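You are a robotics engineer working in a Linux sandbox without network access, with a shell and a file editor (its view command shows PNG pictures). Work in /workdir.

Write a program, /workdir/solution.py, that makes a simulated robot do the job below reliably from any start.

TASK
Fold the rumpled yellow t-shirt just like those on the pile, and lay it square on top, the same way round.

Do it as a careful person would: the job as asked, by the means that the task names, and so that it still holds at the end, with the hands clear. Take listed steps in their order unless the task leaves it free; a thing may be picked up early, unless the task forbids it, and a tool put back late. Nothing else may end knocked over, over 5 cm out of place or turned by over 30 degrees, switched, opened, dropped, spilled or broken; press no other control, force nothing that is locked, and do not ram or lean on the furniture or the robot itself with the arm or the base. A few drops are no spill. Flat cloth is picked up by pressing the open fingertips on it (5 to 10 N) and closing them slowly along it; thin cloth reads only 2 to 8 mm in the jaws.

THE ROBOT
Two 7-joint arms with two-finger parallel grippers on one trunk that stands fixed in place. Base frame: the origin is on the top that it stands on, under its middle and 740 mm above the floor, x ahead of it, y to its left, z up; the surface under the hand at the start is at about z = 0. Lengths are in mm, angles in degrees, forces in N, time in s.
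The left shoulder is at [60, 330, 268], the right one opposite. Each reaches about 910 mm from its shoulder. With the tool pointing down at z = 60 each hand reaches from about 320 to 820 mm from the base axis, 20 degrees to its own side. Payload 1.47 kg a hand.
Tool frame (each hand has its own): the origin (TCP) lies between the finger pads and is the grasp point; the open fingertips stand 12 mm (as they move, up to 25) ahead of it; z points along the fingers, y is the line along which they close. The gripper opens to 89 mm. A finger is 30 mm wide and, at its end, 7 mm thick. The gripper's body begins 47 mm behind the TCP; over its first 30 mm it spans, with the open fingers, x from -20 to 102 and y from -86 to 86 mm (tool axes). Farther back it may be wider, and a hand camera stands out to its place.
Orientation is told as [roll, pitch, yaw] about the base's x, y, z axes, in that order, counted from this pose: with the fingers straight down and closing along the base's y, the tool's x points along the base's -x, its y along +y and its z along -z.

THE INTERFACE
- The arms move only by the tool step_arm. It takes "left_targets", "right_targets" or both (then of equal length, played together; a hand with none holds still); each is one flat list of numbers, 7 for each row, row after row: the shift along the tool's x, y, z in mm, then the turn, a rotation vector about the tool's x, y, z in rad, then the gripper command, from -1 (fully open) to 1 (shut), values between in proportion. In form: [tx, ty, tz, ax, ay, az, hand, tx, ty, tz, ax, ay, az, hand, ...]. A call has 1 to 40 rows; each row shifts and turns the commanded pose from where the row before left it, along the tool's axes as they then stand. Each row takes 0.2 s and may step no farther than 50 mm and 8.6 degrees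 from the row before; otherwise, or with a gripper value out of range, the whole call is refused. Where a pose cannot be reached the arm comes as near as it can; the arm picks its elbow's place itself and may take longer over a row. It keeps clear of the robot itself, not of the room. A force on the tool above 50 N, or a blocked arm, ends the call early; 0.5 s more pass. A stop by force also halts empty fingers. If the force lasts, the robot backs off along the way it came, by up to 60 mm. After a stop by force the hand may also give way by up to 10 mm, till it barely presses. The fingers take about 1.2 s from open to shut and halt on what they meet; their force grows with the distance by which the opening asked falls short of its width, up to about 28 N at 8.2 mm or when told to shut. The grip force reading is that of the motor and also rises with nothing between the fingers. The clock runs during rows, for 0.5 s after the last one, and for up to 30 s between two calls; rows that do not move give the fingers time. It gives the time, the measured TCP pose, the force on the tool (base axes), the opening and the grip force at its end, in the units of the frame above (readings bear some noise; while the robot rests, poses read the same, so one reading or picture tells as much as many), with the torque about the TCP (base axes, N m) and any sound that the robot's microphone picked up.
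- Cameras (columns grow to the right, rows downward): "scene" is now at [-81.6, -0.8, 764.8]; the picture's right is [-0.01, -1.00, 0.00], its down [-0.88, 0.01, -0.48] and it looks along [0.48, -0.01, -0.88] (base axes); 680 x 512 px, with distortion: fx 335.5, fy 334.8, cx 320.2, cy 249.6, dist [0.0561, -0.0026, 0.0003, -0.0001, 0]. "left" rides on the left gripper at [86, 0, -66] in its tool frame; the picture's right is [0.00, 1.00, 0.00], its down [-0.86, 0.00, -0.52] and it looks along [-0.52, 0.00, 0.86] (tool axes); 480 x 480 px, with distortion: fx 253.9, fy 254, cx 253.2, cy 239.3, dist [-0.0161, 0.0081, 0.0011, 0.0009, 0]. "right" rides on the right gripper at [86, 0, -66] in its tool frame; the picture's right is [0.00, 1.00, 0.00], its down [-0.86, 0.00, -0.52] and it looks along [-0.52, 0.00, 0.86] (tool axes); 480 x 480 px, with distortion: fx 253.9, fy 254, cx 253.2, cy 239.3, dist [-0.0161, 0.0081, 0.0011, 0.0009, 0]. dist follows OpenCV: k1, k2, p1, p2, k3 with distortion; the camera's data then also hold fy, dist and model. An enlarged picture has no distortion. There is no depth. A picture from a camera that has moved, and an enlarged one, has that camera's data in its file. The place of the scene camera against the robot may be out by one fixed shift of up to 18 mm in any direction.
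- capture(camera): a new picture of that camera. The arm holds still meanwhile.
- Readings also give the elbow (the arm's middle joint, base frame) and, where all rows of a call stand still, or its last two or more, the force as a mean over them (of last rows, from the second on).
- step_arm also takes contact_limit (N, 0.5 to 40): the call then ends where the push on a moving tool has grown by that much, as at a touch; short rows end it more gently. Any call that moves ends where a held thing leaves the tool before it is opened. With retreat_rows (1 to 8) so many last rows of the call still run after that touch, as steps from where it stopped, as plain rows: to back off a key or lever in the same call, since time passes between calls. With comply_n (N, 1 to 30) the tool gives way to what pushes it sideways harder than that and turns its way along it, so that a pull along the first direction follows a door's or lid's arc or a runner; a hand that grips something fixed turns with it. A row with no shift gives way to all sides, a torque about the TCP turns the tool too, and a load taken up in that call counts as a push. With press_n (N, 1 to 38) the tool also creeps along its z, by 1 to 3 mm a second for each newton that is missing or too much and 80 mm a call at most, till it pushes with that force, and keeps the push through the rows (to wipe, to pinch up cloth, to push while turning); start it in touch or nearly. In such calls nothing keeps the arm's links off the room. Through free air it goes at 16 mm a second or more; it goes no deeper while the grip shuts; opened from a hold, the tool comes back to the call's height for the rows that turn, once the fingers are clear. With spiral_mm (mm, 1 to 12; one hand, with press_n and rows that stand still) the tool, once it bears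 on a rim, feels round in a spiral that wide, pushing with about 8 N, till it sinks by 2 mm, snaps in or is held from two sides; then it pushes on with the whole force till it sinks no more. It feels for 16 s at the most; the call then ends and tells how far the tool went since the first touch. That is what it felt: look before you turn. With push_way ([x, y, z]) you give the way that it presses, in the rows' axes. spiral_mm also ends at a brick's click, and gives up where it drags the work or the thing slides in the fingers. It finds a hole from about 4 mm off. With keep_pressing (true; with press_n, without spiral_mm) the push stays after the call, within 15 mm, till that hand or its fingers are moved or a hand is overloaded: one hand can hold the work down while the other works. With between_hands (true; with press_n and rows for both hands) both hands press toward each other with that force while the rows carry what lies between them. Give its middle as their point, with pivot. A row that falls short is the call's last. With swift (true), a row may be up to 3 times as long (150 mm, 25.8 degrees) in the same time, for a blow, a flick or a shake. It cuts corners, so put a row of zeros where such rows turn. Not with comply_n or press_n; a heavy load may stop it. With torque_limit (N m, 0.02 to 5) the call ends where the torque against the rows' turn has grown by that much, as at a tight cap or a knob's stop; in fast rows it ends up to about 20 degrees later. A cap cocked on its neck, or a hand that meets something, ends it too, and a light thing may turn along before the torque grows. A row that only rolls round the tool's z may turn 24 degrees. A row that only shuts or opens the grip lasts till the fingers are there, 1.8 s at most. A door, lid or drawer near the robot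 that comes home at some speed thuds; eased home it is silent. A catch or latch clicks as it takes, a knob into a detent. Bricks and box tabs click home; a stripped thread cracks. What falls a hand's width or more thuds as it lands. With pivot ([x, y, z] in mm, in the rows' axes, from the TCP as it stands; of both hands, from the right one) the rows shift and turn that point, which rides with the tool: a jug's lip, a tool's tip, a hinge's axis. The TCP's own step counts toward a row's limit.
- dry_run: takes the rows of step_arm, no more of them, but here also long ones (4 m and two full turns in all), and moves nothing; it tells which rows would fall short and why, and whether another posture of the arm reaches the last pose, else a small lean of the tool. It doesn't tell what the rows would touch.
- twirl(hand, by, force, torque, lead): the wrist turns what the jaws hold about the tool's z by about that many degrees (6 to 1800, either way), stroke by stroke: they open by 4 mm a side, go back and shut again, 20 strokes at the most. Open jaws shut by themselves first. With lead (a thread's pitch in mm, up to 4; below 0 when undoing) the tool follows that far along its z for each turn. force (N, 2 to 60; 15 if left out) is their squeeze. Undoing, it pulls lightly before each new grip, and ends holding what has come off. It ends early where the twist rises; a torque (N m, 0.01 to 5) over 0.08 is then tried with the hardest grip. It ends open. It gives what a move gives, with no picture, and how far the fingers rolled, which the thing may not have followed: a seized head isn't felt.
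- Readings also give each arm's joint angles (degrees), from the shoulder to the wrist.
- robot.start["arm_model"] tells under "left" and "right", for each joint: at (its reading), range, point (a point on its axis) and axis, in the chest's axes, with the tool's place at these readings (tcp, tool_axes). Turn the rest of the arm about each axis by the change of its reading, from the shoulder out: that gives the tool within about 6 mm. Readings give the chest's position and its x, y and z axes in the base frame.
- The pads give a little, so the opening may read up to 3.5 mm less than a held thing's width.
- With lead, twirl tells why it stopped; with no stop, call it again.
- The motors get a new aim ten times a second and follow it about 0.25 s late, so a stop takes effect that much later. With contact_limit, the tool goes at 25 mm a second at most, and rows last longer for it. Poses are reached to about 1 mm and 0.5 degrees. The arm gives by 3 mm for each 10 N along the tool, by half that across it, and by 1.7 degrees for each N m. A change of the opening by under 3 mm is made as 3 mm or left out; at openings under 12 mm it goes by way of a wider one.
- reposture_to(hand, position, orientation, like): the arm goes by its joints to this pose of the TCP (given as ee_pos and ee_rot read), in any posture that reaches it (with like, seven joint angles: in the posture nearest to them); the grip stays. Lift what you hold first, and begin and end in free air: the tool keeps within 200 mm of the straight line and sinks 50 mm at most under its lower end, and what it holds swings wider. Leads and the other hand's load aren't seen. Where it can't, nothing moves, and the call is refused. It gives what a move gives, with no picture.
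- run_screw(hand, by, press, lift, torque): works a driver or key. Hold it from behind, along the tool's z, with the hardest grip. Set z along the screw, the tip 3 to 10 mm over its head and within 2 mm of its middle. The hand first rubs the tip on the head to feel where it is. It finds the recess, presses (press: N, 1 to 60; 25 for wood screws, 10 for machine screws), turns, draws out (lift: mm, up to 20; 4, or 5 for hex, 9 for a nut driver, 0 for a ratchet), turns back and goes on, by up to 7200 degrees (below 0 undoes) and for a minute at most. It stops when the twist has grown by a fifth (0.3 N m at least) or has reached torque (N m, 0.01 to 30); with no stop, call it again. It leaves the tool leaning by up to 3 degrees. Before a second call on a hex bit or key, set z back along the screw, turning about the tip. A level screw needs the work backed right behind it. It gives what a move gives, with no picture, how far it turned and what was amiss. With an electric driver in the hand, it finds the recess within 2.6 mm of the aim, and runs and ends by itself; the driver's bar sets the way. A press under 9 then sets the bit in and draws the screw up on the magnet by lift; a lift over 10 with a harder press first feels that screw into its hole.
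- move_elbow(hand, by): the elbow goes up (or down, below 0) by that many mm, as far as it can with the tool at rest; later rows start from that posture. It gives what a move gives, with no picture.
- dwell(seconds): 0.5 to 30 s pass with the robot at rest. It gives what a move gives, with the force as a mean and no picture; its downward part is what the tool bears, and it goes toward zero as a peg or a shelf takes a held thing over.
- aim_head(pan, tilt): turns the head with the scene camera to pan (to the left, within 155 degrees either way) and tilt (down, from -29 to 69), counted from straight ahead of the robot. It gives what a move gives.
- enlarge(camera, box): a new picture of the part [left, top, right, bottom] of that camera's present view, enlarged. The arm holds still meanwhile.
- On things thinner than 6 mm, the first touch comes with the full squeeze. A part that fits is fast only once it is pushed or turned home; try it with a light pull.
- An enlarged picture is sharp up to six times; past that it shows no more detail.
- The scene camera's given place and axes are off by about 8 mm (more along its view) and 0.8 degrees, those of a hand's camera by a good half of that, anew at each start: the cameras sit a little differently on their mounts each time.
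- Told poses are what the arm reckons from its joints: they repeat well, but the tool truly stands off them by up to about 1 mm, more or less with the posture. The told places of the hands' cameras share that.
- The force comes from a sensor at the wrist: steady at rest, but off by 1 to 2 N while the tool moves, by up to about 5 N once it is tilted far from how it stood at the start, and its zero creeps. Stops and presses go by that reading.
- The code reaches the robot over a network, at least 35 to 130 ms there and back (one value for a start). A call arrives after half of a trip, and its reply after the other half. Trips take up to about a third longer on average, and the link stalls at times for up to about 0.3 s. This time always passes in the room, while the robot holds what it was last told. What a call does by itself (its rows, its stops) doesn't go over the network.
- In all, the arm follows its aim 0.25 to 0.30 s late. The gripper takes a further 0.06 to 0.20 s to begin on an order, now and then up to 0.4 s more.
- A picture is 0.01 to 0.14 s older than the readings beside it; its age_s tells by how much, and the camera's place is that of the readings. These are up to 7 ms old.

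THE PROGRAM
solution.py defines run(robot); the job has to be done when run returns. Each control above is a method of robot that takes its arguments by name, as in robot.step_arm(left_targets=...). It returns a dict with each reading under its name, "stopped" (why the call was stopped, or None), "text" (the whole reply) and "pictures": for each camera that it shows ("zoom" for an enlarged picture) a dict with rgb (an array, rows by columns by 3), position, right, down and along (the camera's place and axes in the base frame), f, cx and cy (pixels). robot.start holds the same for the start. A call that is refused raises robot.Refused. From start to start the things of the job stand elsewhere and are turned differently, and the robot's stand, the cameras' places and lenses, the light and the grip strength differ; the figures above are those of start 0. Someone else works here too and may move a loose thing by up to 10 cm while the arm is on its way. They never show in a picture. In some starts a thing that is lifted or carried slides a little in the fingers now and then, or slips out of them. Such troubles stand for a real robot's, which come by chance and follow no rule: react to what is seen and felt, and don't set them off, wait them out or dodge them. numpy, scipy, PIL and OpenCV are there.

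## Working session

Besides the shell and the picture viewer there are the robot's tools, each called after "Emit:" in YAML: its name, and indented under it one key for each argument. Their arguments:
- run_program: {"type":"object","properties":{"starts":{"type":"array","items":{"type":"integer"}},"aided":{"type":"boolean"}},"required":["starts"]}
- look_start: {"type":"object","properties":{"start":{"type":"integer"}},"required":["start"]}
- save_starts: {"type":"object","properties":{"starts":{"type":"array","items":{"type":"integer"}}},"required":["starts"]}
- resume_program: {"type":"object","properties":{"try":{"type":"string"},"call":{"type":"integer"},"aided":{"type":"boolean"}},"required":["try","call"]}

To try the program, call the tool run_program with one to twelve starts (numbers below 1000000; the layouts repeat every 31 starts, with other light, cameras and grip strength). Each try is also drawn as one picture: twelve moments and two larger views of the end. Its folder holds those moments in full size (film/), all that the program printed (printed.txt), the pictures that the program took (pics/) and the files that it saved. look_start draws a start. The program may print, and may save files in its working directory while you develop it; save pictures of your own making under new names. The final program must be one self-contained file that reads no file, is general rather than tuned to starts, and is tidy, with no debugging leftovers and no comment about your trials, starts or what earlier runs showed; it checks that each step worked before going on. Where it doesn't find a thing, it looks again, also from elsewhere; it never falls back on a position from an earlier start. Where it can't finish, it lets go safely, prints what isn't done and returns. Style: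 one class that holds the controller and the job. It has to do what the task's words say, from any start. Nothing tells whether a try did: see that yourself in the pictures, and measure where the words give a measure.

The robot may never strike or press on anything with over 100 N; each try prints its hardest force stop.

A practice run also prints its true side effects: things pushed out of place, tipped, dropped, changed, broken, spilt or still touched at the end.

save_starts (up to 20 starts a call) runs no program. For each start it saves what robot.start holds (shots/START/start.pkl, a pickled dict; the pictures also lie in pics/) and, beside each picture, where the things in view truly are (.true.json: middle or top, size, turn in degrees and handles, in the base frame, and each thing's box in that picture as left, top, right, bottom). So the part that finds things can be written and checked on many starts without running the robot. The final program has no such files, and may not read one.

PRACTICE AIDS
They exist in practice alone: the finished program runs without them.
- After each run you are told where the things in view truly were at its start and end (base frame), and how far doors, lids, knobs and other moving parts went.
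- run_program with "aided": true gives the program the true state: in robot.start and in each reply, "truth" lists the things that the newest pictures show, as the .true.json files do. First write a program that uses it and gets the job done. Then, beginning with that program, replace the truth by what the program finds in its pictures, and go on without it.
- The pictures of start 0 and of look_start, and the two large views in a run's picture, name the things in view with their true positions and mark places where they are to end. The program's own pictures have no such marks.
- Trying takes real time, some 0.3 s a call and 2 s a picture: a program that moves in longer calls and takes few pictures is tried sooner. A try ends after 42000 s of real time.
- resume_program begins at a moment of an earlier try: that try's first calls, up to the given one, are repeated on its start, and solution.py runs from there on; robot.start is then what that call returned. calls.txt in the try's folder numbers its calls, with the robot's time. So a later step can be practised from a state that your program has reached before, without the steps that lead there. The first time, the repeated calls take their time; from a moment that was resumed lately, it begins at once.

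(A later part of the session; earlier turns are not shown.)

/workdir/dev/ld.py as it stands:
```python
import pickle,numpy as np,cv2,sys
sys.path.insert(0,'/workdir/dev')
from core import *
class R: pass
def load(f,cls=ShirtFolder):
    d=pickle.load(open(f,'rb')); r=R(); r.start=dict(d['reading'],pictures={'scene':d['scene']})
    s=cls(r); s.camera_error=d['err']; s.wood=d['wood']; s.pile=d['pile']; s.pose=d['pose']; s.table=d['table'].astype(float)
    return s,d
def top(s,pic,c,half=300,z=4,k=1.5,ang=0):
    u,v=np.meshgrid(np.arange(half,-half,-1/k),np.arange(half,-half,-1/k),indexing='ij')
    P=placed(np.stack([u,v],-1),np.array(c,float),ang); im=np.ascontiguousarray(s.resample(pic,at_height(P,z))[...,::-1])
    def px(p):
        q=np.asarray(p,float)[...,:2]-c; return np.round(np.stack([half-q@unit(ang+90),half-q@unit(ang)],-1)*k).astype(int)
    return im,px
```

View /tmp/b.png

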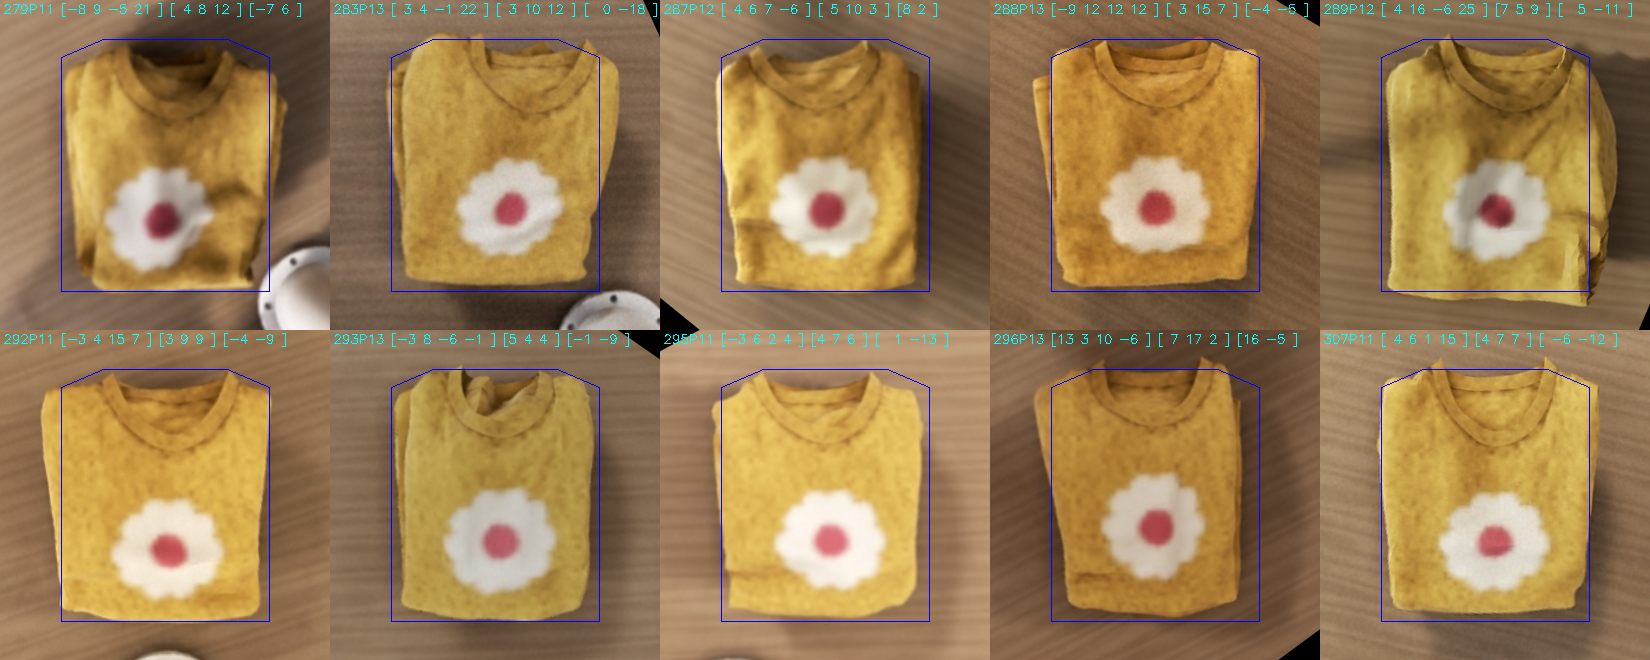

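View /tmp/a.png

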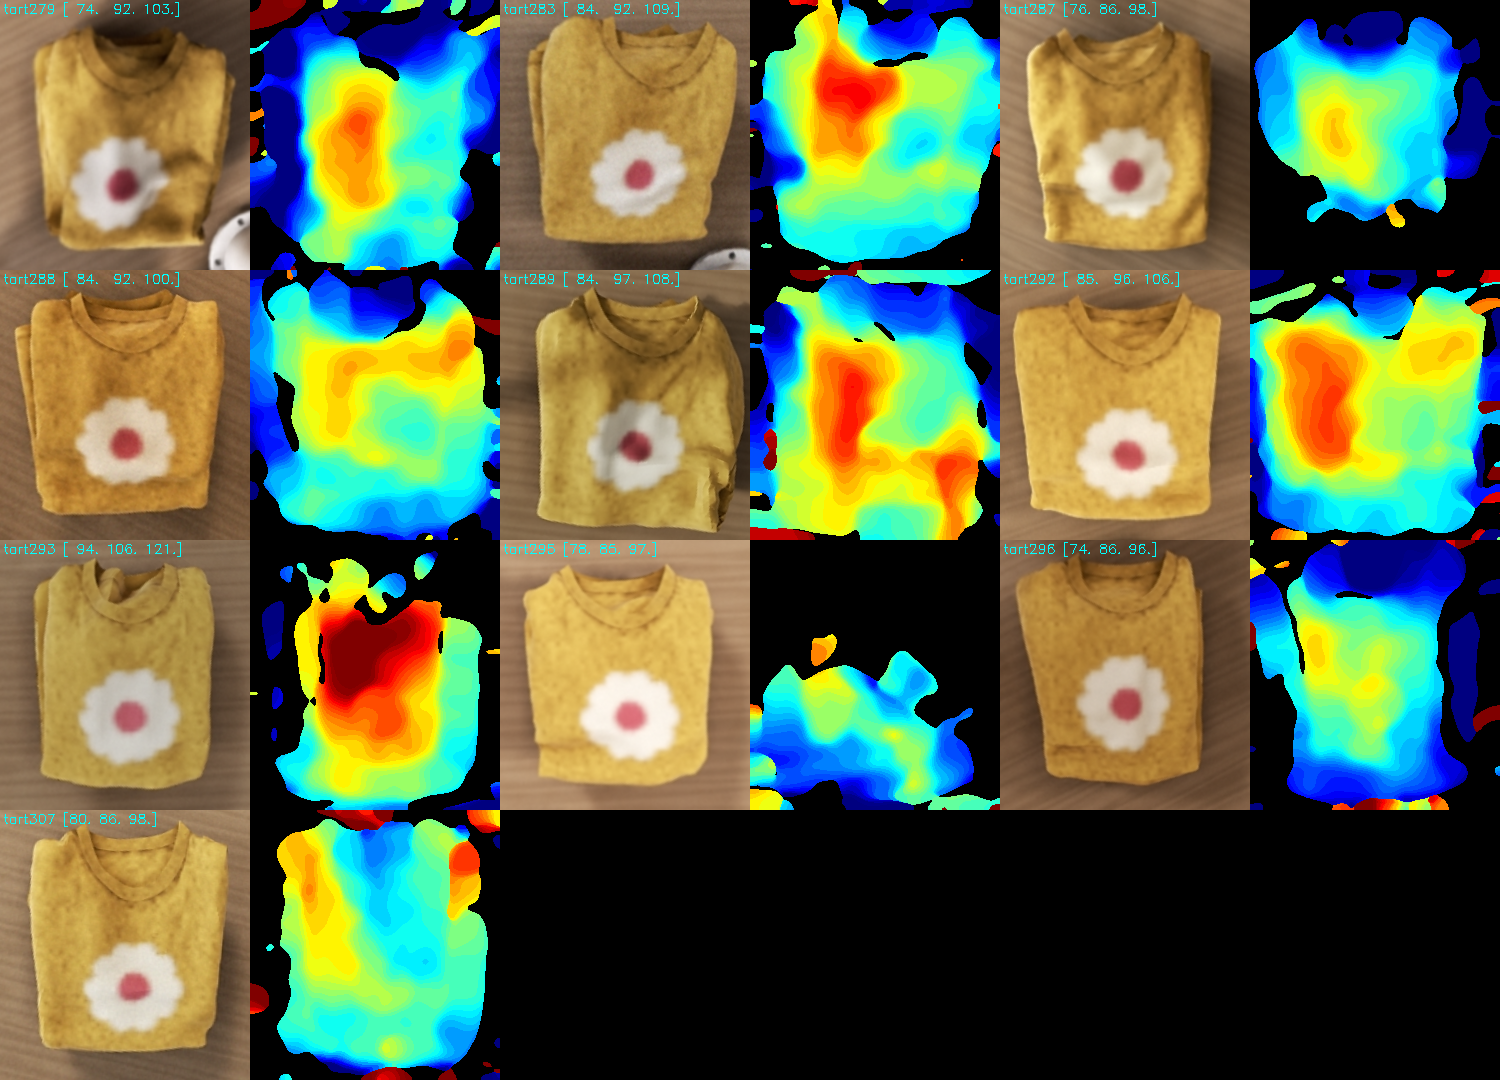

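```bash
cd /workdir/dev; python g5.py 6 0.5 020; cp /tmp/a.png /tmp/b.png; python g8.py 300 020_287 020_296 020_283 020_288 020_293 020_279 020_289
```

```text
(no output)
```

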